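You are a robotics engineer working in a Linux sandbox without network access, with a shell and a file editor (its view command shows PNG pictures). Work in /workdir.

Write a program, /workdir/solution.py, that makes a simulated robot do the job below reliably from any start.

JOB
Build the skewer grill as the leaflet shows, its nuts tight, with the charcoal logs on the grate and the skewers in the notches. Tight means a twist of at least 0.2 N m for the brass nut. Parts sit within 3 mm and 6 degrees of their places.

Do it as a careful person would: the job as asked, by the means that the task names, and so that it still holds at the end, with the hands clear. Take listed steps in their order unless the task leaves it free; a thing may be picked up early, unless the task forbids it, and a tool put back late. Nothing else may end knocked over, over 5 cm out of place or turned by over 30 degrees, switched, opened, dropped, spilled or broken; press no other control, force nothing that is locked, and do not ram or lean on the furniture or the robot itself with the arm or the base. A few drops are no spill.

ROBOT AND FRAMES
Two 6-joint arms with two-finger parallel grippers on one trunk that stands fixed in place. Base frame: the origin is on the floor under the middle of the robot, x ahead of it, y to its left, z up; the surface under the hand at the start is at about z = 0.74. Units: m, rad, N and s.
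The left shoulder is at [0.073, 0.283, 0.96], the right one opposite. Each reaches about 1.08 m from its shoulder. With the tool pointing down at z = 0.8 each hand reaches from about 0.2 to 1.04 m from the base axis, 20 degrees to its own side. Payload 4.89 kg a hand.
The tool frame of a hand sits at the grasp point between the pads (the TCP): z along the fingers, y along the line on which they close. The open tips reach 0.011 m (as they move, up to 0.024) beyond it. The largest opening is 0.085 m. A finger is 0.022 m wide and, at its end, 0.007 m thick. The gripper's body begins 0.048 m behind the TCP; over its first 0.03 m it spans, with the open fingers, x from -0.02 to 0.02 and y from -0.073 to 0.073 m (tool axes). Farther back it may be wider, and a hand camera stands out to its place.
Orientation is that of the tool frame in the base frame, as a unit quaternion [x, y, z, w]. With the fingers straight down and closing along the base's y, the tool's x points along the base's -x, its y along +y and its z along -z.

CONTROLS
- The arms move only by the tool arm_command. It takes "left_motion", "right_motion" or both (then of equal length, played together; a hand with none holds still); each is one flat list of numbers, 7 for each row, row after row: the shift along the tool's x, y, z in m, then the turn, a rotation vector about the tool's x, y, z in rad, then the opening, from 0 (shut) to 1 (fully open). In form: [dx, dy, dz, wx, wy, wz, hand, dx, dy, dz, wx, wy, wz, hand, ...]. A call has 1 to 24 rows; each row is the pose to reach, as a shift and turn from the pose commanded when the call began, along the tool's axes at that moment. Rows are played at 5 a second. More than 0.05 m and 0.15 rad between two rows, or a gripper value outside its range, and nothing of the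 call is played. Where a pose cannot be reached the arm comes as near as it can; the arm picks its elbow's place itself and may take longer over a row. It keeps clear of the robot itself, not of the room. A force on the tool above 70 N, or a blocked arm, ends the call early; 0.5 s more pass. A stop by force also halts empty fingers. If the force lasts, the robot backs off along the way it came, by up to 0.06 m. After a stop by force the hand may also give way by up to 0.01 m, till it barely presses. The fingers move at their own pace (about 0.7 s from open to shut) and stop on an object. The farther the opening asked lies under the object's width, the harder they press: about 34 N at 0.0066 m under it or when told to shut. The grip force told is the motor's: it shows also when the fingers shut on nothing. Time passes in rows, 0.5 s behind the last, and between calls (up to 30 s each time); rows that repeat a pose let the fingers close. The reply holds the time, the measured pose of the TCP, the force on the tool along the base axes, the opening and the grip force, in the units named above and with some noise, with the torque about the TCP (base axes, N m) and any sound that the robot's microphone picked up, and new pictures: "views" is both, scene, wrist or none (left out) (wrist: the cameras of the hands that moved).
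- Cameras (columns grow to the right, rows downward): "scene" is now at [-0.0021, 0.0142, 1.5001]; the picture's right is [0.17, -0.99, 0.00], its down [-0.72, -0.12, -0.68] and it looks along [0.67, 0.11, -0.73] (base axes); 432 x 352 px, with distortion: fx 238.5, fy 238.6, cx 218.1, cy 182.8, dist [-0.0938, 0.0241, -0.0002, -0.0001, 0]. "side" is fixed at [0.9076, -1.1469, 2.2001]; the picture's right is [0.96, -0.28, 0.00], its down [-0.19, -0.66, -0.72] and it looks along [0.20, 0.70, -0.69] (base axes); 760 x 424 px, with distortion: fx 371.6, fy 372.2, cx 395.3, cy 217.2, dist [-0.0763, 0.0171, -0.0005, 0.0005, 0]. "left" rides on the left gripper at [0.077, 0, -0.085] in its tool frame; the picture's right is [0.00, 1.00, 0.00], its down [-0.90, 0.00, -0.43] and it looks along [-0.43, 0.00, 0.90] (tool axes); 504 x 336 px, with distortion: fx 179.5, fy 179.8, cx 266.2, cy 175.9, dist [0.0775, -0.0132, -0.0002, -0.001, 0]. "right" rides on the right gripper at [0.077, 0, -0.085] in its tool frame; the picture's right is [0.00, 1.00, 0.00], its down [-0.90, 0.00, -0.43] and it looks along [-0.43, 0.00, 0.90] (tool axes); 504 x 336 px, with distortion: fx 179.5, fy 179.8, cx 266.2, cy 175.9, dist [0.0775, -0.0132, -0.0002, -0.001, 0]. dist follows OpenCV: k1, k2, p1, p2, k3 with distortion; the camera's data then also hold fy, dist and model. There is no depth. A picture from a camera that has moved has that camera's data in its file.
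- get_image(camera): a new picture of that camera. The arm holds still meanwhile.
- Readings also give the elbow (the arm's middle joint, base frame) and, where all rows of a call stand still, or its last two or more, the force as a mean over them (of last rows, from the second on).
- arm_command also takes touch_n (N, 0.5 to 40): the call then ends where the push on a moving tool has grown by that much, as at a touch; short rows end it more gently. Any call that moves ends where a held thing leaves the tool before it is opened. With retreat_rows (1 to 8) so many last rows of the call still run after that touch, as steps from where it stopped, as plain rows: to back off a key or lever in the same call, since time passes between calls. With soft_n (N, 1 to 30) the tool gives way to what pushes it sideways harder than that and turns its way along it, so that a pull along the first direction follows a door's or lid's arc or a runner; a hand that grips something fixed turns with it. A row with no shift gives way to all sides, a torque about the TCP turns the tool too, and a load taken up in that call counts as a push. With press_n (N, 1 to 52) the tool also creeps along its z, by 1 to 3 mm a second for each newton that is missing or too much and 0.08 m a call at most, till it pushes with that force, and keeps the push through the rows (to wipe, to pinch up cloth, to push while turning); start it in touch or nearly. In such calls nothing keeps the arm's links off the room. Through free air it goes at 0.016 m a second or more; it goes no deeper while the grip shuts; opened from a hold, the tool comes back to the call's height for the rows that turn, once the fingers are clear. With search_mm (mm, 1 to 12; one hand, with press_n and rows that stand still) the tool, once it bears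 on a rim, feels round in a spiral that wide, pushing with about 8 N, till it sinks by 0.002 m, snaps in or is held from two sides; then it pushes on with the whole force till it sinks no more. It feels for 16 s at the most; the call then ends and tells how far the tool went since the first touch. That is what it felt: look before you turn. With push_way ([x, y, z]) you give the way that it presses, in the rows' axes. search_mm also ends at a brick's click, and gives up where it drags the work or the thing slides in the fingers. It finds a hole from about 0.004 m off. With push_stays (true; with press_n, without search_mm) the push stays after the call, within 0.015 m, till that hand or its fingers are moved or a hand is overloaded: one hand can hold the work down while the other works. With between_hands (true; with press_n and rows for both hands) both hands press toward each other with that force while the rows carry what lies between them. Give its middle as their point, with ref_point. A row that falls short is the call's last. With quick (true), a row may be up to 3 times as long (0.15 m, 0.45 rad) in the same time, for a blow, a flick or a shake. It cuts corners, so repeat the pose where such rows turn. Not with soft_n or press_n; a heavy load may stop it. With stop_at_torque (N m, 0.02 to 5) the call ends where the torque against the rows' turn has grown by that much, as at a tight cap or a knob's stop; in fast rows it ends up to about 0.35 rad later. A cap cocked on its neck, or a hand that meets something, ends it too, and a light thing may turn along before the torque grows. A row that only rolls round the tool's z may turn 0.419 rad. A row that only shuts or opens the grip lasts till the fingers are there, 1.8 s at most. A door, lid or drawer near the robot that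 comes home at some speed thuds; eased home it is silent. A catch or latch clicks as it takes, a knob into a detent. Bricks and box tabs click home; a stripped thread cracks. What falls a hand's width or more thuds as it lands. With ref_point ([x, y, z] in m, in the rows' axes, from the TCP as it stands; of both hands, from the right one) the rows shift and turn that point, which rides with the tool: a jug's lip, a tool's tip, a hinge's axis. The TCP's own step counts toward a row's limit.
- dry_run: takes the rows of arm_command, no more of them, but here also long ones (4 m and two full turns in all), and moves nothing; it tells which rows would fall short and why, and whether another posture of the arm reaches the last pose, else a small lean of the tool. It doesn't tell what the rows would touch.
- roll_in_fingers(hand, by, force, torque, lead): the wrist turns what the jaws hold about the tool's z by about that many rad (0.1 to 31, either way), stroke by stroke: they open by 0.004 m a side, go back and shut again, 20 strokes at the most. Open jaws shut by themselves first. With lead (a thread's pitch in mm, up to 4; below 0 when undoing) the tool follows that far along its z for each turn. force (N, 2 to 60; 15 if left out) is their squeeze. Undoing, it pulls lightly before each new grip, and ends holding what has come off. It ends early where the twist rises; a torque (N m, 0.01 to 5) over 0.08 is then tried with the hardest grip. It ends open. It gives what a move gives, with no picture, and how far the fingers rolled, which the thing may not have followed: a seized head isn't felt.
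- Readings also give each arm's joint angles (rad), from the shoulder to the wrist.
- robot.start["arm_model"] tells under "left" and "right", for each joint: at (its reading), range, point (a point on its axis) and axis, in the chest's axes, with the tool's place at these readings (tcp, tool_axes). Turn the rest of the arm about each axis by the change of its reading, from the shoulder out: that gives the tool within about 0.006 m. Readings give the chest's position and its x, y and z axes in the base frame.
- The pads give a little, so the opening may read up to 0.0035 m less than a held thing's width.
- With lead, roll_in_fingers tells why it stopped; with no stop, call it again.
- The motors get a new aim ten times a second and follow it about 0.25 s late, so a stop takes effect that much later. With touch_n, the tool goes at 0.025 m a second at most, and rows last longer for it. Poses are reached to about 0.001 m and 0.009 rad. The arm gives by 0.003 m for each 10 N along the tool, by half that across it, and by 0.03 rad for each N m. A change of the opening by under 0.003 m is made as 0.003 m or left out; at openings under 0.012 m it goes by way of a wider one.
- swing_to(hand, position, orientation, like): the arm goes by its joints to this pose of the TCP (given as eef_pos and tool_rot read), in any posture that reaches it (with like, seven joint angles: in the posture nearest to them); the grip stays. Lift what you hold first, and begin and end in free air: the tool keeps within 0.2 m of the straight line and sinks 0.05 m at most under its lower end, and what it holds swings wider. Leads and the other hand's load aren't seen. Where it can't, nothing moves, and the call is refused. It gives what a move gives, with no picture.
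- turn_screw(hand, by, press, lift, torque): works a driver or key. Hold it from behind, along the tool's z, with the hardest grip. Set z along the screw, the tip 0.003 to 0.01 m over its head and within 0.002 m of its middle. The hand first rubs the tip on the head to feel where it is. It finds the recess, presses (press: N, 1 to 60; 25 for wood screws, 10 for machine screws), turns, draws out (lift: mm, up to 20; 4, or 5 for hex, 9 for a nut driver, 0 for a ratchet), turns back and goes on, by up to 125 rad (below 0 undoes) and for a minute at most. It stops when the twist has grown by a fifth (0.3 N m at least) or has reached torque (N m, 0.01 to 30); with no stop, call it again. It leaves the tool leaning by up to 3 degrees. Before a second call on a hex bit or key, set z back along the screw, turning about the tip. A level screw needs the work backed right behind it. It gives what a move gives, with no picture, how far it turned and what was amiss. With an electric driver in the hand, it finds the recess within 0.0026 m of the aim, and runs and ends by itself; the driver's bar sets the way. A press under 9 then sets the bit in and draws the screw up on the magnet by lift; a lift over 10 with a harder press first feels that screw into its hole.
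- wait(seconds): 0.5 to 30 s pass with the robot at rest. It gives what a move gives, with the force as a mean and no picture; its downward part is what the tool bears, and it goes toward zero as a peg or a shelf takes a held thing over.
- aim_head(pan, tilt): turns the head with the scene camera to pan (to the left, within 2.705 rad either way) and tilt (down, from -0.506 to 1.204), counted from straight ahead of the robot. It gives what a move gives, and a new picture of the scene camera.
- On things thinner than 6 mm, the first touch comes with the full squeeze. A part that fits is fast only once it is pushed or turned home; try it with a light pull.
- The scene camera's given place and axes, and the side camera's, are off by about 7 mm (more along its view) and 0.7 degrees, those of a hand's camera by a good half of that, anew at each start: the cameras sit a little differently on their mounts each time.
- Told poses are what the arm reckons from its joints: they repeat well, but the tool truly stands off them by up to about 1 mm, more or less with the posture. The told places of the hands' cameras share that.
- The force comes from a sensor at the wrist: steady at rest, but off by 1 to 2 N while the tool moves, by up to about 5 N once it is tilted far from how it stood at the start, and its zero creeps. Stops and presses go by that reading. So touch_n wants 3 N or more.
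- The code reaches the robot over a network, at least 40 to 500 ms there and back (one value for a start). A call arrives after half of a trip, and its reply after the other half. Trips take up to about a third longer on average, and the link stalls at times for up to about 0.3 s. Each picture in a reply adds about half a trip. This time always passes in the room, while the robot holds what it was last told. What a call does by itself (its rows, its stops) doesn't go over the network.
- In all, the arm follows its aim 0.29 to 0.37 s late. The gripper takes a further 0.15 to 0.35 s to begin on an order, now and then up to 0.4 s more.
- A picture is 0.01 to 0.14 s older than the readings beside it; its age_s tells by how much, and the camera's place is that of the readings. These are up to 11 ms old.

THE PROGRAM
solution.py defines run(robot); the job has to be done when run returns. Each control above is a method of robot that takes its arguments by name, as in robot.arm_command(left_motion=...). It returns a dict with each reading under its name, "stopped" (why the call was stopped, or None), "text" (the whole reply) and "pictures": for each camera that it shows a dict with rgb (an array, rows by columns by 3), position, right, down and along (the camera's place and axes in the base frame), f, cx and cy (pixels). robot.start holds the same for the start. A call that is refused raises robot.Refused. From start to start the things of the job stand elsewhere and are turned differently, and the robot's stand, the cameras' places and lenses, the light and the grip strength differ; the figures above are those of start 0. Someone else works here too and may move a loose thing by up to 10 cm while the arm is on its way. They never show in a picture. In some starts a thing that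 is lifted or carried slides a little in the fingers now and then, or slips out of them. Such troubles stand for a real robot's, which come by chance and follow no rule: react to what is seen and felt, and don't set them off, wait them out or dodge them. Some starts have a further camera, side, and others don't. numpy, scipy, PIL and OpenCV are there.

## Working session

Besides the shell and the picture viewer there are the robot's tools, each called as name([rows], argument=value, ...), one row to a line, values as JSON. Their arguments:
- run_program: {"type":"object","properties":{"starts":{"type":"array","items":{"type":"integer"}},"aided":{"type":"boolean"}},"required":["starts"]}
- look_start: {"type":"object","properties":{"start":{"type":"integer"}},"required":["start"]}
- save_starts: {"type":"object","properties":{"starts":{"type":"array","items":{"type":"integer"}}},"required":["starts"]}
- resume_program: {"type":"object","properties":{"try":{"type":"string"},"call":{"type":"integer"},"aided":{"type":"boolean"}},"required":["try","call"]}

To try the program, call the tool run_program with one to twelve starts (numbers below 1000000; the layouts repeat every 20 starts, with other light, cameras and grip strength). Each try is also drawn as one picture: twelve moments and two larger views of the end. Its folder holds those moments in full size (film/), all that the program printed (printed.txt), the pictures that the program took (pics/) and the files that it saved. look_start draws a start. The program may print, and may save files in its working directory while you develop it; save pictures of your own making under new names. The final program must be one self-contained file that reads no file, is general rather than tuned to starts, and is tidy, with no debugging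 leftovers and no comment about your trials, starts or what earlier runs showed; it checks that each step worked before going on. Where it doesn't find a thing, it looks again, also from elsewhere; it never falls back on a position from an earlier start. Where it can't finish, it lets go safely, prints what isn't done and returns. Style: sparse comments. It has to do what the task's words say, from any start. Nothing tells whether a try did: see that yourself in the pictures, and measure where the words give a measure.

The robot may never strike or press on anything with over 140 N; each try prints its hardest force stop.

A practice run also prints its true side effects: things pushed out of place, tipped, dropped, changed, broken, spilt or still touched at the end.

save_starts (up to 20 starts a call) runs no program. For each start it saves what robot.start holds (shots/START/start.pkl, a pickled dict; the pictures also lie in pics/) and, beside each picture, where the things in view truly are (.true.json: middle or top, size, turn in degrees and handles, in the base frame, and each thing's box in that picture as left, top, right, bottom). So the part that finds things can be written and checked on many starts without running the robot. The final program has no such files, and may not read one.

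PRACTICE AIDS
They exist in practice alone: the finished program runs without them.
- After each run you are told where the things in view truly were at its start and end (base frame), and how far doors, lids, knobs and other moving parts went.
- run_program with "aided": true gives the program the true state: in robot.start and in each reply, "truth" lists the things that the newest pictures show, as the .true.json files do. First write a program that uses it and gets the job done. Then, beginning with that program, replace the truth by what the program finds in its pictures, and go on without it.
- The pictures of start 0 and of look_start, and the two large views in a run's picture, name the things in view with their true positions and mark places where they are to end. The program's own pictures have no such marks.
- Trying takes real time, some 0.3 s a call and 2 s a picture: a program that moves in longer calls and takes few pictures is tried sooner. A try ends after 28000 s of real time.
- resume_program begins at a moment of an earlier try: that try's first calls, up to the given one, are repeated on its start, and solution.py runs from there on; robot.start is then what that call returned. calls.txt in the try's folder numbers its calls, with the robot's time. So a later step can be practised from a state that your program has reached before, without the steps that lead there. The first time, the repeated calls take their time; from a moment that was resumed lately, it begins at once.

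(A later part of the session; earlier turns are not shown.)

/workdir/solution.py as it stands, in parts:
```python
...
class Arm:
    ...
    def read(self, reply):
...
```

```bash
cd /workdir && sed -n 1,320p src/50_job.py
```

```text
# ---------------------------------------------------------------- parts, their places and their grips

# Where the parts go, in the leaflet's order and the frame's own axes: mm and a turn.
PLACES = {
    'grate': [(0, 0, FLOOR, 0)],
    'log': [(u, 0, FLOOR + 18, 0) for u in (0, -70.5, 70.5)],
    'long brick': [(u, v, FLOOR, 0) for u in (-63.4, 63.4) for v in (-STUD_V, STUD_V)],
    'short brick': [(u, 0, FLOOR, QUARTER) for u in (-STUD_U, STUD_U)],
    'rail': [(0, v, POST, 0) for v in (-STUD_V, STUD_V)],
    'nut': [(u, v, POST + 5, 0) for u, v in ((STUD_U, STUD_V), (-STUD_U, -STUD_V), (STUD_U, -STUD_V), (-STUD_U, STUD_V))],
    'skewer': [(u, 0, POST + 2, QUARTER) for u in NOTCHES],
}

# Height over its seat at which a part meets its guides, height under which it has gone in, and the shift allowed: mm.
FITS = {'grate': (9, 4, 4), 'log': (2, 4, 2.3), 'long brick': (60, 8, 4), 'short brick': (60, 8, 4), 'rail': (17, 6, 4),
        'nut': (12, 9, 4), 'skewer': (10, 3, 2.3)}

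# Width between the pads, then heights of the finger tips and shifts along the part, the best first: mm.
GRIPS = {
    ('grate', UPRIGHT): (58, (10.5,), (-35, 35, -55, 55)), ('log', UPRIGHT): (32, (5, 9), (0, -12, 12)),
    ('long brick', UPRIGHT): (18, (35, 47), (0, -15, 15, -30, 30)), ('short brick', UPRIGHT): (18, (35, 47), (0, -15, 15)),
    ('rail', UPRIGHT): (4, (7,), (-46, 46, 0)), ('nut', UPRIGHT): (25, (3,), (0,)), ('skewer', UPRIGHT): (4, (5,), (80, -80)),
    ('log', ON_END): (32, (35,), (8,)), ('nut', ON_SIDE): (25, (6,), (6,)), ('nut', UPSIDE_DOWN): (25, (2,), (5,)),
    ('long brick', ON_SIDE): (60, (2.5,), (20, 0, 40)), ('long brick', ON_END): (18, (85,), (15,)),
    ('short brick', ON_SIDE): (60, (2.5,), (15, 0, 30)), ('short brick', ON_END): (18, (58,), (15,)),
}

# A grasp is the tool's pose in the part's axes; a take adds the arm, the opening, and a slight lean that the grip undoes.
Grasp = collections.namedtuple('Grasp', 'cost T width lean')
Take = collections.namedtuple('Take', 'cost arm grasp opening approach')


def seat_of(place):
    return pose(np.array(place[:3]) * MM, place[3])


def turns_of(kind, rest=UPRIGHT):
    count = 2 if kind != 'nut' else 1 if rest == ON_SIDE else 12
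    return [pose(yaw=a) for a in np.arange(count) * 2 * np.pi / count]


def pinch(shift, width, tips, lean, flip=0.0):
    """The tool's pose in a part's axes, leaning about the line on which the fingers close."""
    tip = np.array([shift - 11 * np.cos(lean) * np.sin(2 * lean), 0, tips + 11 * abs(np.sin(lean))]) * MM
    return pose(tip, pitch=lean) @ pose((0, 0, tip_reach(width * MM)), flip) @ DOWN


def grasps_of(kind, rest):
    """Upright parts are taken from above; the others aslant, so that the hand can stand them on another side."""
    if (kind, rest) not in GRIPS:
        return []
    width, heights, shifts = GRIPS[kind, rest]
    leans, flips = ((0, -15, 15, -30, 30), (0,)) if rest == UPRIGHT else ((45, 38, 52), (0, np.pi))
    grasps = [Grasp(((lean - leans[0]) / 15) ** 2 + abs(shift - shifts[0]) / 35 + 2 * (tips != heights[0]),
                    turn @ pinch(shift, width, tips, np.radians(lean), flip), width * MM, lean)
              for turn, tips, shift, lean, flip in itertools.product(turns_of(kind, rest), heights, shifts, leans, flips)]
    return sorted(grasps, key=lambda grasp: grasp.cost)


def hand_gap(T, opening, things):
    """The room round the hand at a pose; the table counts only where the hand all but touches it."""
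    hand = gripper(opening)
    return clearance(hand, T, things) if hand.lowest(T) > TABLE + 0.0015 else -1


# ---------------------------------------------------------------- the job

SURVEY = [(0.52, 0.15, 0, 0), (0.72, 0.15, 0, 0), (0.80, 0.38, 50, 10), (0.76, 0.58, -50, 0),
          (0.60, 0.40, -100, 15), (0.50, 0.55, -20, -10), (0.60, 0.42, 80, 10), (0.66, 0.36, 0, 20)]
HIGH = 1.05
CLEAR = TABLE + 0.135

# How far a fit may move a thing along and about its own axes.
NEAR_FRAME = np.array([0.01, 0.01, 0.0003, 1e-4, 1e-4, 0.1])
IN_HAND = np.array([0.005, 0.0005, 0.0003, 0.0005, 0.003, 0.01])
SLID = np.array([0.01, 0.0005, 0.01, 0.002, 0.2, 0.01])
SEATED = np.array([0.005, 0.005, 0.001, 0.005, 0.005, 0.1])
ASKEW = np.array([0.02, 0.02, 0.01, 0.1, 0.1, 0.5])
SLIDES = [(0, 0, 0), (0, 0, -0.006), (0, 0, -0.003, 0, 0.12), (0, 0, -0.003, 0, -0.12), (0, 0, -0.012)]

# Where a part that did not go in is tried next: along and across it in mm, and a turn.
TRIALS = [(0, 0, 0), (0, 0, 0), (1.2, 0, 0), (-1.2, 0, 0), (0, 1.2, 0), (0, -1.2, 0), (0, 0, 0.008), (0, 0, -0.008)]


class Job:
    def __init__(self, robot):
        self.robot = robot
        self.arms = [Arm(robot, 'left'), Arm(robot, 'right')]
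        self.fixtures, self.loose, self.placed = {}, [], {}
        self.table = self.points_to = self.frame_began = None
        self.active, self.failures = self.arms[0], []

    @property
    def frame(self):
        return self.fixtures['frame']

    def scene(self, *without):
        things = [*self.fixtures.values(), *self.loose, *self.placed.values()] + [arm.held for arm in self.arms if arm.held]
        return [t for t in things if t not in without]

    def open_places(self, kind):
        return [place for place in PLACES[kind] if (kind, place) not in self.placed]

    def missing(self, kind):
        return len(self.open_places(kind)) - sum(t.kind == kind for t in self.loose)

    def next_kind(self):
        return next((kind for kind in PLACES if self.open_places(kind)), None)

    # -------- getting about

    @staticmethod
    def parking(arm):
        return tool_pose((0.45, 0.6 * arm.sign, 1.1), 0)

    def park(self, arm):
        if np.linalg.norm(arm.T[:3, 3] - self.parking(arm)[:3, 3]) > 0.02:
            arm.move(*self.route(arm, self.parking(arm)))

    def route(self, arm, goal):
        """Up, across and down to the goal, round the leaflet if it is in the way."""
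        carried = [(gripper(arm.opening), np.eye(4))] + [(arm.held.shape, arm.hold) for _ in [0] if arm.held]
        things, best = self.scene(arm.held), None
        hang = max(T[2, 3] - shape.lowest(T @ at) for shape, at in carried for T in (arm.T, goal))
        for lift, back in ((0, 0), (0, 0.1), (0.05, 0), (0, 0.2), (0.05, 0.2), (0, 0.3), (0.17, 0)):
            way = [raised(T, max(0, CLEAR + hang + lift - T[2, 3])) for T in (arm.T, goal)]
            if back:
                x = max(way[0][0, 3], way[1][0, 3]) - back
                way[1:1] = [pose((min(0, x - T[0, 3]), 0, 0)) @ T for T in way]
            poses = [T for A, B in zip(way, way[1:]) for T in arm.line(A, B)]
            gap = min(clearance(shape, T @ at, things) for shape, at in carried for T in poses)
            worth = min(gap, 0.015) - 0.1 * max(0, arm.strain(*poses) - 1)
            if best is None or worth > best[0] + 0.002:
                best = worth, way
            if worth >= 0.015:
                break
        way = [arm.T] + best[1]
        return [B for A, B in zip(way, way[1:]) if not np.allclose(A, B, atol=1e-3) and not np.allclose(B, goal, atol=1e-3)] + [goal]

    def travel(self, arm, goal, **options):
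        for other in self.arms:
            if other is not arm:
                self.park(other)
        self.active = arm
        if 'grip' in options and arm.T[2, 3] < CLEAR - 0.005:
            arm.move(raised(arm.T, CLEAR - arm.T[2, 3]))
        arm.move(*self.route(arm, goal), **options)

    # -------- looking

    def look_everywhere(self):
        left, right = self.arms
        if self.fixtures:
            self.park(self.active)
        play({arm: arm.path([tool_pose((*arm.T[:2, 3], HIGH + 0.03), 0)]) for arm in self.arms})
        views = []
        for x, y, yaw, pitch in SURVEY:
            goal = pose((x, y, HIGH), np.radians(yaw), np.radians(pitch)) @ DOWN
            play({left: left.path([goal]), right: right.path([pose((0, -0.62, 0)) @ goal])}, look=True)
            views += [arm.view for arm in self.arms]
        play({arm: arm.path([self.parking(arm)]) for arm in self.arms})
        return views, WORKTOP

    def look_round(self, spot):
        """Three pictures of a spot, from a little way off to three sides."""
        def poses(arm):
            heading = arm.posture(tool_pose((*spot, 0.97), 0))[0]
            goals = [pose((*spot, 0.97), heading + turn) @ pose((0.01, 0, 0)) @ DOWN for turn in (-1.8, 0, 1.8)]
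            return [self.drawn_in(arm, goal) for goal in goals]

        arm = min(self.arms, key=lambda a: a.strain(tool_pose((*spot, 0.97), 0)) + 0.5 * (a is not self.active))
        views = []
        for goal in poses(arm)[::1 if arm.posture(arm.T)[2] < 0 else -1]:
            self.travel(arm, goal, look=True, grip=STROKE)
            views.append(arm.view)
        return views, (spot[0] - 0.22, spot[0] + 0.22, spot[1] - 0.22, spot[1] + 0.22)

    def drawn_in(self, arm, goal):
        """The goal, moved toward the robot as far as reach and the leaflet call for."""
        back = unit((arm.base - goal[:3, 3]) * (1, 1, 0))
        for _ in range(15):
            if arm.posture(goal)[1] > 0.79 or clearance(gripper(STROKE), goal, self.fixtures.values()) < 0.02:
                goal = pose(0.02 * back) @ goal
        return goal

    def survey(self):
        views, area = self.look_everywhere()
        self.table = table_outline(views)
        rough = []
        for kind in ('leaflet', 'frame', 'board', 'grate', 'rail', 'short brick', 'long brick', 'log'):
            rough += guesses(kind, len(PLACES.get(kind, [0])), views, rough, self.table)
        fit([t for t in rough if t.kind not in ('grate', 'board')], views, rough, cameras=[arm.camera for arm in self.arms],
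            reaches=(6, 6, 5, 5, 4, 4, 3, 3, 2, 2, 1.5, 1))
        self.take_stock(views, area)
        self.frame_began = self.frame.T[:3, 3]
        for arm in self.arms:
            self.calibrate(arm, [v for v in views if v.camera is arm.camera])

    def calibrate(self, arm, views):
        """Finds how a hand camera sits, from close pictures of the frame with the wrist turned five ways."""
        spot = (*self.frame.T[:2, 3] + (-0.03, 0.09 * arm.sign), 0.92)
        for turn in (2.6, 1.3, 0, -1.3, -2.6):
            self.travel(arm, self.drawn_in(arm, tool_pose(spot, arm.posture(tool_pose(spot, 0))[0] + turn)), look=True)
            views.append(arm.view)
        steady = [t for t in self.scene() if t.kind in ('frame', 'long brick', 'short brick', 'rail', 'log')]
        fit(steady, views, self.scene(), cameras=[arm.camera], reaches=(3, 2, 2, 1.5, 1, 1, 1, 1))
        note('camera', arm.side, untwist(arm.camera.error) * 1000, 'frame', self.frame.T[:2, 3] * 1000)  #DBG

    def take_stock(self, views, area):
        """Checks what is believed to lie in an area against new pictures, and looks there for what is missing."""
        def in_area(thing):
            x, y, _ = thing.middle
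            return area[0] + 0.03 < x < area[1] - 0.03 and area[2] + 0.03 < y < area[3] - 0.03

        def stays(thing):
            began = thing.T
            score = settle(thing, nearest_views(views, thing), self.scene(), ON_TABLE, reaches=(5, 4, 3, 2, 2, 1.5, 1, 1))
            note('    stays', thing.kind, untwist(inv(began) @ thing.T) * 1000, score)  #DBG
            if score is None or score < 0.55:
                thing.T = began
            return score is None or score >= 0.55

        for kind in ('leaflet', 'frame', 'board'):
            old = self.fixtures.get(kind)
            began = old and old.T
            if old is None or (in_area(old) and not stays(old)):
                known = [t for t in self.fixtures.values() if t is not old]
                for new in confirmed(guesses(kind, 3, views, known, self.table, area), 1, views, self.scene(old), 0.4):
                    if old and kind == 'frame':
                        new.T = max((new.T @ turn for turn in turns_of(kind)), key=lambda T: T[:3, 0] @ began[:3, 0])
                    self.fixtures[kind] = new
            if old and kind == 'frame':
                self.carry_placed(began)
        if 'frame' not in self.fixtures:
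            raise Trouble('the frame is not in sight')
        self.loose = [t for t in self.loose if not in_area(t) or stays(t)]
        if in_area(self.frame):
            self.inspect([key for key in self.placed if key[0] in self.uncovered()], nearest_views(views, self.frame))
        for kind in ('grate', 'rail', 'short brick', 'long brick', 'log', 'skewer', 'nut'):
            if self.missing(kind) > 0:
                rests = SHAPES[kind] if self.points_to is not None else (UPRIGHT,)
                found = guesses(kind, self.missing(kind) + 2, views, self.scene(), self.table, area, rests)
                self.loose += confirmed(found, self.missing(kind), views, self.scene())
        self.orient_skewers()

    def orient_skewers(self):
        """The skewers all start with their points away from the robot, and keep about that heading."""
        skewers = [t for t in self.loose if t.kind == 'skewer']
        if self.points_to is None:
            self.points_to = skewers[0].T[:3, 0] * np.sign(skewers[0].T[0, 0]) if skewers else np.array([1.0, 0, 0])
        for skewer in skewers:
            skewer.T = max((skewer.T @ turn for turn in turns_of('skewer')), key=lambda T: T[:3, 0] @ self.points_to)

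    def carry_placed(self, frame_was):
        for thing in self.placed.values():
            thing.T = self.frame.T @ inv(frame_was) @ thing.T

    def uncovered(self):
        """The kinds whose placed parts can still be taken out again."""
        kinds = {kind for kind, _ in self.placed}
        covers = {'grate': 'log', 'log': 'skewer', 'long brick': 'rail', 'short brick': 'rail', 'rail': 'nut', 'nut': 'nut'}
        return [kind for kind in kinds if covers.get(kind) not in kinds]

    def misfit(self, part, place):
        """A part's shift and turn from its place."""
        off = min((untwist(inv(self.frame.T @ seat_of(place) @ turn) @ part.T) for turn in turns_of(part.kind)), key=lambda x: abs(x[5]))
        return off * (1, 1, 1, part.kind != 'skewer', 1, part.kind != 'nut')

    def inspect(self, keys, views):
        """Placed parts that are not seen in their places count as loose again, or as missing."""
        for key in keys:
            part = self.placed[key]
            score = settle(part, views, self.scene(), SEATED, ASKEW)
            off = self.misfit(part, key[1])
            note('  sits', key[0], key[1][:2], off * 1000, score)  #DBG
            if score is not None and (score < 0.3 or np.hypot(*off[:2]) > FITS[part.kind][2] * MM or off[2] > 0.0035 or abs(off[3:]).max() > 0.07):
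                note('UNPLACED', key)  #DBG
                del self.placed[key]
                self.loose += [part] * int(score > 0.45)

    def sight_frame(self, arm):
        began = self.frame.T
        self.frame.T = pose((*began[:2, 3], TABLE), yaw_of(began))
        score = settle(self.frame, [arm.view], self.scene(), NEAR_FRAME, reaches=(3, 2, 1.5, 1, 1, 1))
        note('  frame', untwist(inv(began) @ self.frame.T) * 1000, score)  #DBG
        self.carry_placed(began)
        if (score or 0) < 0.45:
            raise Trouble('the frame is not where it was')

    def sight_held(self, arm):
        score = settle(arm.held, [arm.view], (), IN_HAND, SLID, SLIDES)
        note('  held', untwist(inv(arm.hold) @ inv(arm.T) @ arm.held.T) * 1000, score, 'F', arm.force, 'open', arm.opening * 1000)  #DBG
        if score is not None and score < 0.35:
            arm.held.T = arm.T @ arm.hold
            raise Trouble(f'the {arm.held.kind} does not sit in the fingers as it should')
        arm.hold = inv(arm.T) @ arm.held.T

    def search(self, kind, spot):
        """Looks at a spot, then at the frame, then everywhere, till a part of the kind is at hand."""
        for look in (lambda: self.look_round(spot), lambda: self.look_round(self.frame.T[:2, 3]), self.look_everywhere):
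            self.take_stock(*look())
            if kind is None or self.missing(kind) <= 0:
                return

    # -------- choosing what to do

    def ways_to_take(self, part):
        """The takes that the arms can make of a part, the cheapest first."""
        others, takes = self.scene(part), []
        for grasp, arm in itertools.product(grasps_of(part.kind, part.rest), self.arms):
            if len(takes) > 24 and grasp.cost > min(take.cost for take in takes) + 3:
                break
            for roll in (0, 0.05, -0.05, 0.1, -0.1, 0.15, -0.15):
                approach = pose(roll=roll) @ grasp.T
                tool = part.T @ approach
                cost = grasp.cost + arm.effort(tool, 0.045) + 20 * abs(roll) + 0.3 * (arm is not self.active)
                if cost < NO_WAY and hand_gap(tool, grasp.width, ()) > 0:
                    spares = [spare for spare in (0.03, 0.02, 0.012, 0.007) if spare > 2.5 * abs(roll) * part.shape.high[2]]
```

```bash
cd /workdir && sed -n 320,620p src/50_job.py; cat dev/footer.py build.py
```

```text
                    spares = [spare for spare in (0.03, 0.02, 0.012, 0.007) if spare > 2.5 * abs(roll) * part.shape.high[2]]
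                    gap, opening = max((min(hand_gap(tool, min(STROKE, grasp.width + spare), others), spare / 2, 0.01),
                                        min(STROKE, grasp.width + spare)) for spare in spares)
                    if gap > 0.001:
                        eye = apply(raised(tool, 0.03), arm.camera.mount[:3, 3])
                        cost += 4 * (1 - gap / 0.01) ** 2 + 2 * hidden_from(eye, apply(part.T, part.shape.inner[:30]), others).mean()
                        cost += 3 * sum(np.allclose(T, tool, atol=0.03) for T in self.failures)
                        takes.append(Take(cost, arm, grasp, opening, approach))
                        break
                elif arm.posture(tool)[1] > 0.86:
                    break
        return sorted(takes, key=lambda take: take.cost)

    def seats(self, kind, place):
        seats = [seat_of(place) @ turn for turn in turns_of(kind)]
        if kind == 'skewer':
            heading = next((t.T[:3, 0] for t in self.placed.values() if t.kind == kind), self.points_to + (0.3, 0, 0))
            return [max(seats, key=lambda T: (self.frame.T @ T)[:3, 0] @ heading)]
        return seats

    def best_way(self, part, takes, place):
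        """The cheapest (cost, take, seat) that brings a part to a place."""
        best = (NO_WAY, None, None)
        for take in takes:
            arm, grasp = take.arm, take.grasp
            if take.cost < best[0] and part.rest == UPRIGHT and not (part.kind == 'nut' and grasp.lean):
                for seat in self.seats(part.kind, place):
                    tool = self.frame.T @ seat @ grasp.T
                    roll = arm.posture(tool)[2]
                    cost = take.cost + arm.effort(tool, (FITS[part.kind][0] + 5) * MM)
                    cost += 0.1 * abs(roll) + 0.1 * abs(roll - arm.posture(part.T @ grasp.T)[2])
                    if cost < best[0] and hand_gap(tool, grasp.width + 0.008, self.scene(part)) > 0.001:
                        best = (cost, take, seat)
        return best

    def free_spots(self, shape, *keep_clear):
        """Level poses on the table with room round a shape: (cost, pose), the best first."""
        x, y = np.mgrid[0.3:1.0:0.005, -0.7:0.7:0.005]
        free = within(self.table, np.stack([x, y], -1), 0.01)
        for thing in self.scene(self.active.held) + list(keep_clear):
            free &= ~within(thing.footprint(), np.stack([x, y], -1), -0.03 * (thing.kind == 'leaflet'))
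        room = cv2.distanceTransform(np.pad(free[1:-1, 1:-1], 1).astype(np.uint8), cv2.DIST_L2, 3) * 0.005
        outline = box(np.linspace(shape.low[0], shape.high[0], 9), (shape.low[1], shape.high[1]), (0,))
        spots = np.stack([x[::6, ::6].ravel(), y[::6, ::6].ravel()], -1)
        found = []
        for yaw in np.arange(12) * np.pi / 6:
            cells = ((spots[:, None] + apply(pose(yaw=yaw), outline)[:, :2] - (0.3, -0.7)) / 0.005).round().astype(int)
            least = room[tuple(np.clip(cells, 0, np.array(room.shape) - 1).T)].min(0)
            cost = 4 * (1 - np.minimum(least / 0.06, 1)) ** 2 + 3 * np.linalg.norm(spots - (0.55, 0), axis=1)
            found += [(cost[i], pose((*spots[i], TABLE), yaw)) for i in np.flatnonzero(least > 0.012)]
        return sorted(found, key=lambda spot: spot[0])

    def resting_place(self, arm, part, grasp, spots):
        """The cheapest (cost, pose) in which to lay a part down: upright, or one step nearer to it."""
        tumble = np.cross(unit(-grasp[:3, 2] * (1, 1, 0)), (0, 0, QUARTER)) * (part.rest != UPRIGHT)
        turn = twist(np.r_[0, 0, 0, tumble]) @ pose(-part.shape.middle)
        turn = raised(turn, -part.shape.lowest(turn))
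        best, others = (NO_WAY, None), self.scene(part)
        for cost, spot in spots[:400]:
            tool = spot @ turn @ grasp
            cost += arm.effort(tool, 0.1) + 3 * sum(np.allclose(T, tool, atol=0.05) for T in self.failures)
            if (cost < best[0] and clearance(part.shape, spot @ turn, others) > 0.012
                    and hand_gap(raised(tool, 0.003), GRIPS[part.kind, part.rest][0] * MM + 0.01, others) > 0.006):
                best = cost, spot @ turn
        return best

    def fetch(self, kind):
        """Brings one part of a kind to its place, or to where it can be taken better."""
        parts, places = [t for t in self.loose if t.kind == kind], self.open_places(kind)
        takes = {part: list(self.ways_to_take(part)) for part in parts}
        ways = {(part, place): self.best_way(part, takes[part], place) for part in parts for place in places}
        pairs = min((list(zip(parts, order)) for order in itertools.permutations(places)), key=lambda ps: sum(ways[p][0] for p in ps))
        part, place = min(pairs, key=lambda p: ways[p][0] - 2 * NO_WAY * within(self.frame.footprint(), p[0].middle[:2]))
        cost, take, seat = ways[part, place]
        if take is None:
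            return self.make_way(part, takes[part])
        note('choose', kind, part.T[:2, 3] * 1000, place[:2], cost, take.arm.side, 'lean', take.grasp.lean, 'gcost', take.grasp.cost, 'open', take.opening * 1000, 'roll', untwist(take.approach @ inv(take.grasp.T))[3])  #DBG
        self.take(part, take)
        self.put(take.arm, place, seat)

    def make_way(self, part, takes):
        """Shifts a part that cannot go straight to its place, or else the neighbour that hems it in."""
        if takes:
            return self.shift(part, takes)
        gaps = {t: clearance(part.shape, part.T, [t], 0.1) for t in self.loose if t is not part}
        for neighbour in sorted(gaps, key=gaps.get)[:2]:
            takes = self.ways_to_take(neighbour)
            if takes and gaps[neighbour] < 0.06:
                return self.shift(neighbour, takes)
        raise Stuck(f'a {part.kind} lies where no hand can take it')

    def shift(self, part, takes, *keep_clear):
        """Lays a part down again in the open, where both arms reach it, and a step nearer to upright."""
        spots = self.free_spots(part.shape, *keep_clear)
        ways = [(take, *self.resting_place(take.arm, part, take.grasp.T, spots)) for take in takes[:8]]
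        take, cost, goal = min(ways, key=lambda way: way[0].cost + way[1], default=(None, None, None))
        if goal is None:
            raise Stuck(f'a {part.kind} cannot be moved out of the way')
        note('shift', part.kind, part.rest, part.T[:3, 3] * 1000, 'to', goal[:3, 3] * 1000, cost, take.arm.side, 'lean', take.grasp.lean)  #DBG
        self.take(part, take)
        self.lay_down(take.arm, goal)
        self.search(part.kind, goal[:2, 3])

    def pull_needed(self):
        """The least pull on the empty frame, in its own axes, that brings all four studs within easy reach."""
        def worst(pull):
            tools = [self.frame.T @ pose(pull) @ seat_of(place) @ pinch(0, 25, 3, 0) for place in PLACES['nut']]
            return max(min(arm.posture(raised(tool, 0.017))[1] for arm in self.arms) for tool in tools)

        pulls = [np.array(way) * d for d in np.arange(0, 0.043, 0.003) for way in ((1, 0, 0), (-1, 0, 0), (0, 1, 0), (0, -1, 0))]
        allowed = [pull for pull in pulls if np.linalg.norm(apply(self.frame.T, pull) - self.frame_began) < 0.043]
        if worst((0, 0, 0)) < 0.802 or not allowed:
            return None
        pull = min(allowed, key=lambda pull: max(worst(pull), 0.79) + 0.01 * np.linalg.norm(pull))
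        return pull if np.linalg.norm(pull) > 0.005 else None

    def draw_frame_near(self, pull):
        """Clears the way, then hooks the shut fingers behind the kerb and draws the frame along the table."""
        moved = Thing('frame', self.frame.T @ pose(pull))
        for thing in self.loose:
            if clearance(thing.shape, thing.T, [moved], 0.1) < min(0.025, clearance(thing.shape, thing.T, [self.frame], 0.1) - 0.005):
                return self.shift(thing, self.ways_to_take(thing), moved)
        way = unit(pull)
        start = way * (0.099, 0.0155, 0) + (0, 0, (FLOOR + 2.5) * MM + tip_reach(0))
        hooks = [pose(start, np.arctan2(way[1], way[0]) + turn) @ DOWN for turn in (0, np.pi)]
        arm, hook = min(itertools.product(self.arms, hooks), key=lambda pair: pair[0].effort(self.frame.T @ pair[1], 0.08))
        note('pull', pull * 1000, arm.side)  #DBG
        self.travel(arm, raised(self.frame.T @ hook, 0.08), look=True, grip=0)
        self.sight_frame(arm)
        arm.move(raised(self.frame.T @ hook, 0.015), step=0.02)
        if not arm.feel(self.frame.T @ hook, 5):
            arm.feel(self.frame.T @ pose(pull + 0.006 * way) @ hook, 40)
            note('  pulled', arm.stopped, arm.force)  #DBG
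            arm.move(pose(-0.006 * self.frame.T[:3, :3] @ way) @ arm.T)
            self.frame.T = self.frame.T @ pose(way * (way @ apply(inv(self.frame.T), arm.T[:3, 3]) - way @ start))
        self.take_stock(*self.look_round(self.frame.T[:2, 3]))

    # -------- taking and putting

    def take(self, part, take):
        _, arm, grasp, opening, approach = take

        def tool(height=0.0):
            return raised(part.T @ approach, height)

        def sight(views):
            began = part.T
            score = settle(part, views, self.scene(), ON_TABLE, ASKEW if len(views) > 1 else None)
            note('  part', untwist(inv(began) @ part.T) * 1000, score)  #DBG
            if score is not None and score < 0.45:
                raise Trouble(f'the {part.kind} is not where it was')

        self.failures.append(tool())
        tips = gripper(grasp.width).lowest(tool())
        low = apply(part.T, part.shape.corners)[:, 2].max() + 0.015 - tips
        self.travel(arm, tool(max(CLEAR - tips, low + 0.02)), look=True, grip=max(opening, 0.06))
        views = [arm.view]
        sight(views)
        arm.move(tool(low), look=True, grip=opening)
        views.append(arm.view)
        sight(views[1:])
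        arm.move(tool(low - 0.008))
        if arm.feel(tool(), 6, look=True) and arm.T[2, 3] > tool(0.003)[2, 3]:
            raise Trouble(f'the fingers met something beside the {part.kind}')
        sight([arm.view])
        arm.move(grip=0)
        note('  shut', arm.opening * 1000, arm.force, untwist(inv(tool()) @ arm.T) * 1000)  #DBG
        if not max(0.002, grasp.width - 0.006) < arm.opening < grasp.width + 0.003:
            arm.move(grip=opening)
            raise Trouble(f'the fingers did not close on the {part.kind}')
        self.loose.remove(part)
        arm.held, arm.hold = part, twist(untwist(inv(arm.T) @ tool()) * (1, 0, 1, 0, 1, 0)) @ inv(grasp.T)
        if arm.feel(raised(arm.T, 0.03), 15, look=True):
            self.release(arm)
            raise Trouble(f'the {part.kind} is caught')
        self.sight_held(arm)

    def release(self, arm):
        arm.held = None
        arm.move(grip=arm.opening + 0.008)
        arm.move(raised(arm.T, max(0.05, CLEAR - arm.T[2, 3])), step=0.02, look=True)

    def lay_down(self, arm, goal):
        tool = goal @ inv(arm.hold)
        self.travel(arm, raised(tool, 0.07))
        arm.feel(raised(tool, -0.015), 5)
        note('  laid', untwist(inv(goal) @ arm.held.T) * 1000)  #DBG
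        if arm.T[2, 3] > tool[2, 3] + 0.025:
            self.failures.append(tool)
            raise Trouble('something lies where the part was to be laid down')
        self.release(arm)

    def put(self, arm, place, seat):
        part = arm.held
        entry, inside, _ = np.array(FITS[part.kind]) * MM

        def tool(height, trial=(0, 0, 0)):
            return self.frame.T @ seat @ pose((trial[0] * MM, trial[1] * MM, height), trial[2]) @ inv(arm.hold)

        def sight():
            self.sight_held(arm)
            self.sight_frame(arm)

        self.travel(arm, tool(max(entry + 0.015, (STUD + 15 - place[2]) * MM)), look=True)
        sight()
        for trial in TRIALS:
            arm.move(tool(entry + 0.005), step=0.02, look=True)
            sight()
            arm.home_in(tool(entry + 0.003, trial))
            note('  off', self.misfit(part, place) * 1000, trial)  #DBG
            arm.feel(tool(-0.003 if part.kind != 'skewer' else -0.001, trial), 6, look=True)
            self.sight_held(arm)
            off = self.misfit(part, place)
            note('  in', arm.stopped, off * 1000, arm.force)  #DBG
            if off[2] < inside:
                break
        else:
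            raise Trouble(f'the {part.kind} does not go into its place')
        if part.kind == 'nut':
            self.screw(arm, place)
        self.placed[part.kind, place] = part
        self.release(arm)
        self.sight_frame(arm)
        self.inspect([(part.kind, place)] if part.kind != 'nut' else [], [arm.view])

    def screw(self, arm, place):
        nut = arm.held
        for _ in range(5):
            stopped = arm.roll(by=31, lead=1.0, torque=0.3)
            note('  screw', stopped, self.misfit(nut, place) * 1000, arm.force, arm.opening * 1000)  #DBG
            if stopped:
                break
        if 'twist' not in (stopped or '') or self.misfit(nut, place)[2] > 0.004:
            note('NUT NOT TIGHT')  #DBG
        nut.T = self.frame.T @ seat_of(place)

    # -------- the whole job

    def recover(self, kind):
        """Frees the hand and looks at what has happened."""
        arm = self.active
        spot = arm.T[:2, 3]
        if arm.held:
            goal = self.resting_place(arm, arm.held, inv(arm.hold), self.free_spots(arm.held.shape))[1]
            if goal is None:
                raise Stuck(f'there is no room to lay the {arm.held.kind} down')
            self.lay_down(arm, goal)
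            self.take_stock(*self.look_round(goal[:2, 3]))
        self.search(kind, spot)

    def build(self):
        self.survey()
        troubled = False
        for _ in range(70):
            kind = self.next_kind()
            try:
                if troubled:
                    self.recover(kind)
                    troubled = False
                elif kind is None:
                    return
                elif not self.placed and self.pull_needed() is not None:
                    self.draw_frame_near(self.pull_needed())
                elif self.missing(kind) == len(self.open_places(kind)):
                    self.search(kind, self.frame.T[:2, 3])
                    if self.missing(kind) == len(self.open_places(kind)):
                        raise Stuck(f'a {kind} cannot be found')
                else:
                    self.fetch(kind)
                    if not self.open_places(kind):
                        self.take_stock(*self.look_round(self.frame.T[:2, 3]))
            except (Trouble, self.robot.Refused) as trouble:
                note('TROUBLE', trouble, self.active.T[:3, 3] * 1000)  #DBG
                troubled = True

    def finish(self):
        for arm in sorted(self.arms, key=lambda a: a is not self.active):
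            if arm.held:
                arm.feel(raised(arm.T, TABLE - 0.01 - arm.held.shape.lowest(arm.held.T)), 5)
                self.release(arm)
            self.park(arm)


def run(robot):
    job = Job(robot)
    try:
        job.build()
    except (Stuck, Trouble, robot.Refused) as reason:
        print(f'Stopped: {reason}.')
    try:
        job.finish()
    except (Trouble, robot.Refused) as reason:
        print(f'The arms are not parked: {reason}.')
    left = [f'{len(job.open_places(kind))} x {kind}' for kind in PLACES if job.open_places(kind)]
    print('Not in place: ' + ', '.join(left) + '.' if left else 'The grill is built.')


# ======== development harness (not in the final program)
import pickle, time, traceback
np.set_printoptions(precision=2, suppress=True, linewidth=200)
NOTES, CALLS = [], []
def note(*a):
    s = '%d ' % len(CALLS) + ' '.join('%.3g' % x if isinstance(x, (float, np.floating)) else ' '.join('%.1f' % y for y in x).join('[]') if isinstance(x, np.ndarray) and x.ndim == 1 else str(x) for x in a)
    NOTES.append(s.replace("the force on the tool changed by as much as was asked; the commanded pose now lies on the row's line, as far along as the tool got", 'TOUCH').replace('stopped in row', 'row'))
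def extra(reply):
    known = ('t:', 'left_', 'right_', 'left joints', 'right joints', 'chest', 'head pan')
    return ' / '.join(l for l in reply['text'].split('\n') if not l.startswith(known))[:400]
def slim(r):
    r = dict(r)
    if r.get('pictures'): r['pictures'] = {c: {k: v for k, v in p.items() if k != 'rgb'} for c, p in r['pictures'].items() if c in ('left', 'right')}
    return r
class Logged:
    def __init__(s, robot): s.r, s.start, s.Refused = robot, robot.start, robot.Refused
    def __getattr__(s, name):
        def call(**kw):
            try: rep = getattr(s.r, name)(**kw)
            except s.Refused as e:
                CALLS.append((name, kw, str(e))); note('REFUSED', name, e); raise
            CALLS.append((name, kw, slim(rep)))
            x = extra(rep)
            if any(w in x for w in ('sound', 'short', 'reach', 'left the')): note('TEXT', x)
            return rep
        return call
_run = run
def run(robot):
    try: _run(Logged(robot))
    except Exception: note(traceback.format_exc()); print(traceback.format_exc()[-120:])
    finally:
        open('notes.txt', 'w').write('\n'.join(NOTES) + '\n')
        if 'REPLAY' not in globals(): pickle.dump((slim(robot.start), CALLS), open('log.pkl', 'wb'))
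import glob,sys
s=''.join(open(f).read() for f in sorted(glob.glob('/workdir/src/[0-9]*.py')))
if 'final' in sys.argv: s=''.join(l for l in s.splitlines(True) if '#DBG' not in l)
else: s+=open('/workdir/dev/footer.py').read()
for f in sys.argv[1:]:
    if f.endswith('.py'): s+=open(f).read()
open('/workdir/solution.py','w').write(s)
```

```bash
cd /workdir && python3 build.py && python3 -c "import ast;ast.parse(open('solution.py').read())"
```

```text
(no output)
```

run_program(starts=[0,1,3,14])

```text
start 0: the program ran to its end; ended at 1027 s after 344 calls; force stops 0; side effects: none; picture: runs/009_start0/film.png
truly, at the start (base frame, m): skewer grill frame middle [0.811, 0.079, 0.793], turned 90.0 degrees; long firebrick middle [0.542, 0.346, 0.77], turned 80.0 degrees; long firebrick middle [0.602, 0.462, 0.77], turned 91.0 degrees; long firebrick middle [0.664, 0.363, 0.77], turned 67.0 degrees; long firebrick middle [0.828, 0.353, 0.77], turned -136.0 degrees; short firebrick middle [0.543, 0.581, 0.77], turned 92.0 degrees; short firebrick middle [0.786, 0.584, 0.77], turned 78.0 degrees; fire grate middle [0.689, -0.155, 0.749], turned -3.0 degrees; charcoal log middle [0.696, 0.473, 0.754], turned 90.0 degrees; charcoal log middle [0.753, 0.471, 0.754], turned -32.0 degrees; charcoal log middle [0.934, 0.337, 0.754], turned -35.0 degrees; notched rail middle [0.516, 0.091, 0.751], turned -88.0 degrees; notched rail middle [0.565, 0.084, 0.751], turned -89.0 degrees; chicken skewer middle [0.734, -0.244, 0.759], turned -93.0 degrees; chicken skewer middle [0.731, -0.295, 0.759], turned -92.0 degrees; chicken skewer middle [0.728, -0.346, 0.759], turned -95.0 degrees
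truly, at the end (base frame, m): skewer grill frame middle [0.811, 0.079, 0.793], turned 90.0 degrees; long firebrick middle [0.752, 0.141, 0.799], turned 90.0 degrees; long firebrick middle [0.869, 0.142, 0.799], turned 89.0 degrees; long firebrick middle [0.868, 0.016, 0.799], turned 90.0 degrees; long firebrick middle [0.753, 0.015, 0.799], turned -90.0 degrees; short firebrick middle [0.543, 0.581, 0.77], turned 92.0 degrees; short firebrick middle [0.786, 0.584, 0.77], turned 78.0 degrees; fire grate middle [0.811, 0.079, 0.778], turned -90.0 degrees; charcoal log middle [0.81, 0.078, 0.801], turned 64.0 degrees; charcoal log middle [0.811, 0.149, 0.801], turned -85.0 degrees; charcoal log middle [0.81, 0.008, 0.801], turned 84.0 degrees; notched rail middle [0.516, 0.091, 0.751], turned -88.0 degrees; notched rail middle [0.565, 0.084, 0.751], turned -89.0 degrees; chicken skewer middle [0.734, -0.244, 0.759], turned -93.0 degrees; chicken skewer middle [0.731, -0.295, 0.759], turned -92.0 degrees; chicken skewer middle [0.728, -0.346, 0.759], turned -95.0 degrees
Stopped: a long brick cannot be found.
Not in place: 1 x long brick, 2 x short brick, 2 x rail, 4 x nut, 4 x skewer.

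start 1: the program ran to its end; ended at 2705 s after 861 calls; force stops 0; side effects: none; picture: runs/009_start1/film.png
truly, at the start (base frame, m): skewer grill frame middle [0.81, 0.14, 0.793], turned -90.0 degrees; long firebrick middle [0.593, 0.46, 0.77], turned 90.0 degrees; long firebrick middle [0.854, 0.374, 0.77], turned -5.0 degrees; long firebrick middle [0.962, 0.372, 0.77], turned -76.0 degrees; long firebrick middle [0.693, 0.282, 0.77], turned 76.0 degrees; short firebrick middle [0.733, 0.615, 0.77], turned 36.0 degrees; short firebrick middle [0.701, 0.399, 0.77], turned -21.0 degrees; fire grate middle [0.742, -0.074, 0.749], turned 0.0 degrees; charcoal log middle [0.707, 0.517, 0.754], turned 97.0 degrees; charcoal log middle [0.784, 0.486, 0.754], turned -47.0 degrees; charcoal log middle [0.972, 0.499, 0.754], turned -54.0 degrees; notched rail middle [0.586, 0.157, 0.751], turned -96.0 degrees; notched rail middle [0.639, 0.14, 0.751], turned -90.0 degrees; chicken skewer middle [0.862, -0.18, 0.759], turned -103.0 degrees; chicken skewer middle [0.851, -0.23, 0.759], turned -101.0 degrees; chicken skewer middle [0.839, -0.28, 0.759], turned -105.0 degrees
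truly, at the end (base frame, m): skewer grill frame middle [0.782, 0.14, 0.793], turned -90.0 degrees; long firebrick middle [0.841, 0.204, 0.799], turned 90.0 degrees; long firebrick middle [0.724, 0.078, 0.799], turned -91.0 degrees; long firebrick middle [0.84, 0.077, 0.799], turned -90.0 degrees; long firebrick middle [0.724, 0.203, 0.799], turned -90.0 degrees; short firebrick middle [0.783, 0.006, 0.799], turned 0.0 degrees; short firebrick middle [0.782, 0.275, 0.799], turned 0.0 degrees; fire grate middle [0.782, 0.14, 0.778], turned 90.0 degrees; charcoal log middle [0.784, 0.07, 0.801], turned 72.0 degrees; charcoal log middle [0.783, 0.211, 0.801], turned -76.0 degrees; charcoal log middle [0.782, 0.141, 0.801], turned -67.0 degrees; notched rail middle [0.6, 0.35, 0.751], turned -90.0 degrees; notched rail middle [0.724, 0.14, 0.84], turned -90.0 degrees; chicken skewer middle [0.862, -0.18, 0.759], turned -103.0 degrees; chicken skewer middle [0.851, -0.23, 0.759], turned -101.0 degrees; chicken skewer middle [0.839, -0.28, 0.759], turned -105.0 degrees
Not in place: 1 x log, 1 x rail, 4 x nut, 4 x skewer.

start 3: the program ran to its end; ended at 2123 s after 597 calls; force stops 0; side effects: none; picture: runs/009_start3/film.png
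truly, at the start (base frame, m): skewer grill frame middle [0.653, -0.021, 0.793], turned -84.0 degrees; long firebrick middle [0.469, 0.319, 0.77], turned 65.0 degrees; long firebrick middle [0.563, 0.208, 0.77], turned -30.0 degrees; long firebrick middle [0.91, 0.281, 0.77], turned 103.0 degrees; long firebrick middle [0.797, 0.227, 0.77], turned 11.0 degrees; short firebrick middle [0.627, 0.304, 0.77], turned 3.0 degrees; short firebrick middle [0.605, 0.464, 0.77], turned -108.0 degrees; fire grate middle [0.582, -0.224, 0.749], turned 2.0 degrees; charcoal log middle [0.545, 0.409, 0.754], turned 82.0 degrees; charcoal log middle [0.663, 0.364, 0.754], turned -47.0 degrees; charcoal log middle [0.786, 0.316, 0.754], turned -81.0 degrees; notched rail middle [0.407, -0.003, 0.751], turned 85.0 degrees; notched rail middle [0.463, 0.089, 0.751], turned -90.0 degrees; chicken skewer middle [0.649, -0.332, 0.759], turned -77.0 degrees; chicken skewer middle [0.661, -0.382, 0.759], turned -75.0 degrees; chicken skewer middle [0.672, -0.431, 0.759], turned -78.0 degrees
truly, at the end (base frame, m): skewer grill frame middle [0.653, -0.021, 0.793], turned -84.0 degrees; long firebrick middle [0.717, -0.078, 0.799], turned 95.0 degrees; long firebrick middle [0.705, 0.048, 0.799], turned -84.0 degrees; long firebrick middle [0.59, 0.036, 0.799], turned 96.0 degrees; long firebrick middle [0.601, -0.089, 0.799], turned -85.0 degrees; short firebrick middle [0.64, 0.113, 0.799], turned 6.0 degrees; short firebrick middle [0.666, -0.156, 0.799], turned -174.0 degrees; fire grate middle [0.653, -0.022, 0.778], turned 96.0 degrees; charcoal log middle [0.66, -0.091, 0.801], turned 104.0 degrees; charcoal log middle [0.653, -0.022, 0.801], turned 178.0 degrees; charcoal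 log middle [0.647, 0.049, 0.801], turned -88.0 degrees; notched rail middle [0.595, -0.027, 0.84], turned 96.0 degrees; notched rail middle [0.71, -0.015, 0.84], turned -84.0 degrees; chicken skewer middle [0.66, -0.09, 0.842], turned -84.0 degrees; chicken skewer middle [0.655, -0.044, 0.842], turned -84.0 degrees; chicken skewer middle [0.652, 0.001, 0.842], turned 96.0 degrees
The grill is built.

start 14: the program ran to its end; ended at 662 s after 254 calls; force stops 0; side effects: none; picture: runs/009_start14/film.png
truly, at the start (base frame, m): skewer grill frame middle [0.81, 0.09, 0.793], turned -90.0 degrees; long firebrick middle [0.621, 0.341, 0.77], turned -67.0 degrees; long firebrick middle [0.773, 0.583, 0.77], turned -140.0 degrees; long firebrick middle [0.962, 0.445, 0.77], turned 63.0 degrees; long firebrick middle [0.819, 0.336, 0.77], turned 117.0 degrees; short firebrick middle [0.649, 0.529, 0.77], turned -41.0 degrees; short firebrick middle [0.733, 0.303, 0.77], turned -81.0 degrees; fire grate middle [0.804, -0.123, 0.749], turned 2.0 degrees; charcoal log middle [0.73, 0.432, 0.754], turned 75.0 degrees; charcoal log middle [0.787, 0.472, 0.754], turned -45.0 degrees; charcoal log middle [0.849, 0.482, 0.754], turned -88.0 degrees; notched rail middle [0.58, 0.055, 0.751], turned -88.0 degrees; notched rail middle [0.63, 0.09, 0.751], turned -91.0 degrees; chicken skewer middle [0.808, -0.2, 0.759], turned -88.0 degrees; chicken skewer middle [0.81, -0.251, 0.759], turned -87.0 degrees; chicken skewer middle [0.811, -0.302, 0.759], turned -90.0 degrees
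truly, at the end (base frame, m): skewer grill frame middle [0.81, 0.09, 0.793], turned -90.0 degrees; long firebrick middle [0.868, 0.153, 0.799], turned -90.0 degrees; long firebrick middle [0.752, 0.027, 0.799], turned 89.0 degrees; long firebrick middle [0.868, 0.028, 0.799], turned 90.0 degrees; long firebrick middle [0.753, 0.154, 0.799], turned 90.0 degrees; short firebrick middle [0.63, 0.353, 0.784], turned -90.0 degrees; short firebrick middle [0.81, 0.224, 0.799], turned 0.0 degrees; fire grate middle [0.809, 0.09, 0.778], turned 90.0 degrees; charcoal log middle [0.81, 0.16, 0.801], turned -93.0 degrees; charcoal log middle [0.81, 0.088, 0.801], turned 93.0 degrees; charcoal log middle [0.809, 0.019, 0.801], turned 92.0 degrees; notched rail middle [0.58, 0.055, 0.751], turned -88.0 degrees; notched rail middle [0.63, 0.09, 0.751], turned -91.0 degrees; chicken skewer middle [0.808, -0.2, 0.759], turned -88.0 degrees; chicken skewer middle [0.81, -0.251, 0.759], turned -87.0 degrees; chicken skewer middle [0.811, -0.302, 0.759], turned -90.0 degrees
                    ^^^^^^^^^^^^^^^^^^^^^^^^^^^^^^^^^^^^^^^^^^^^^^^^^^^^^^
ValueError: max() iterable argument is empty
```

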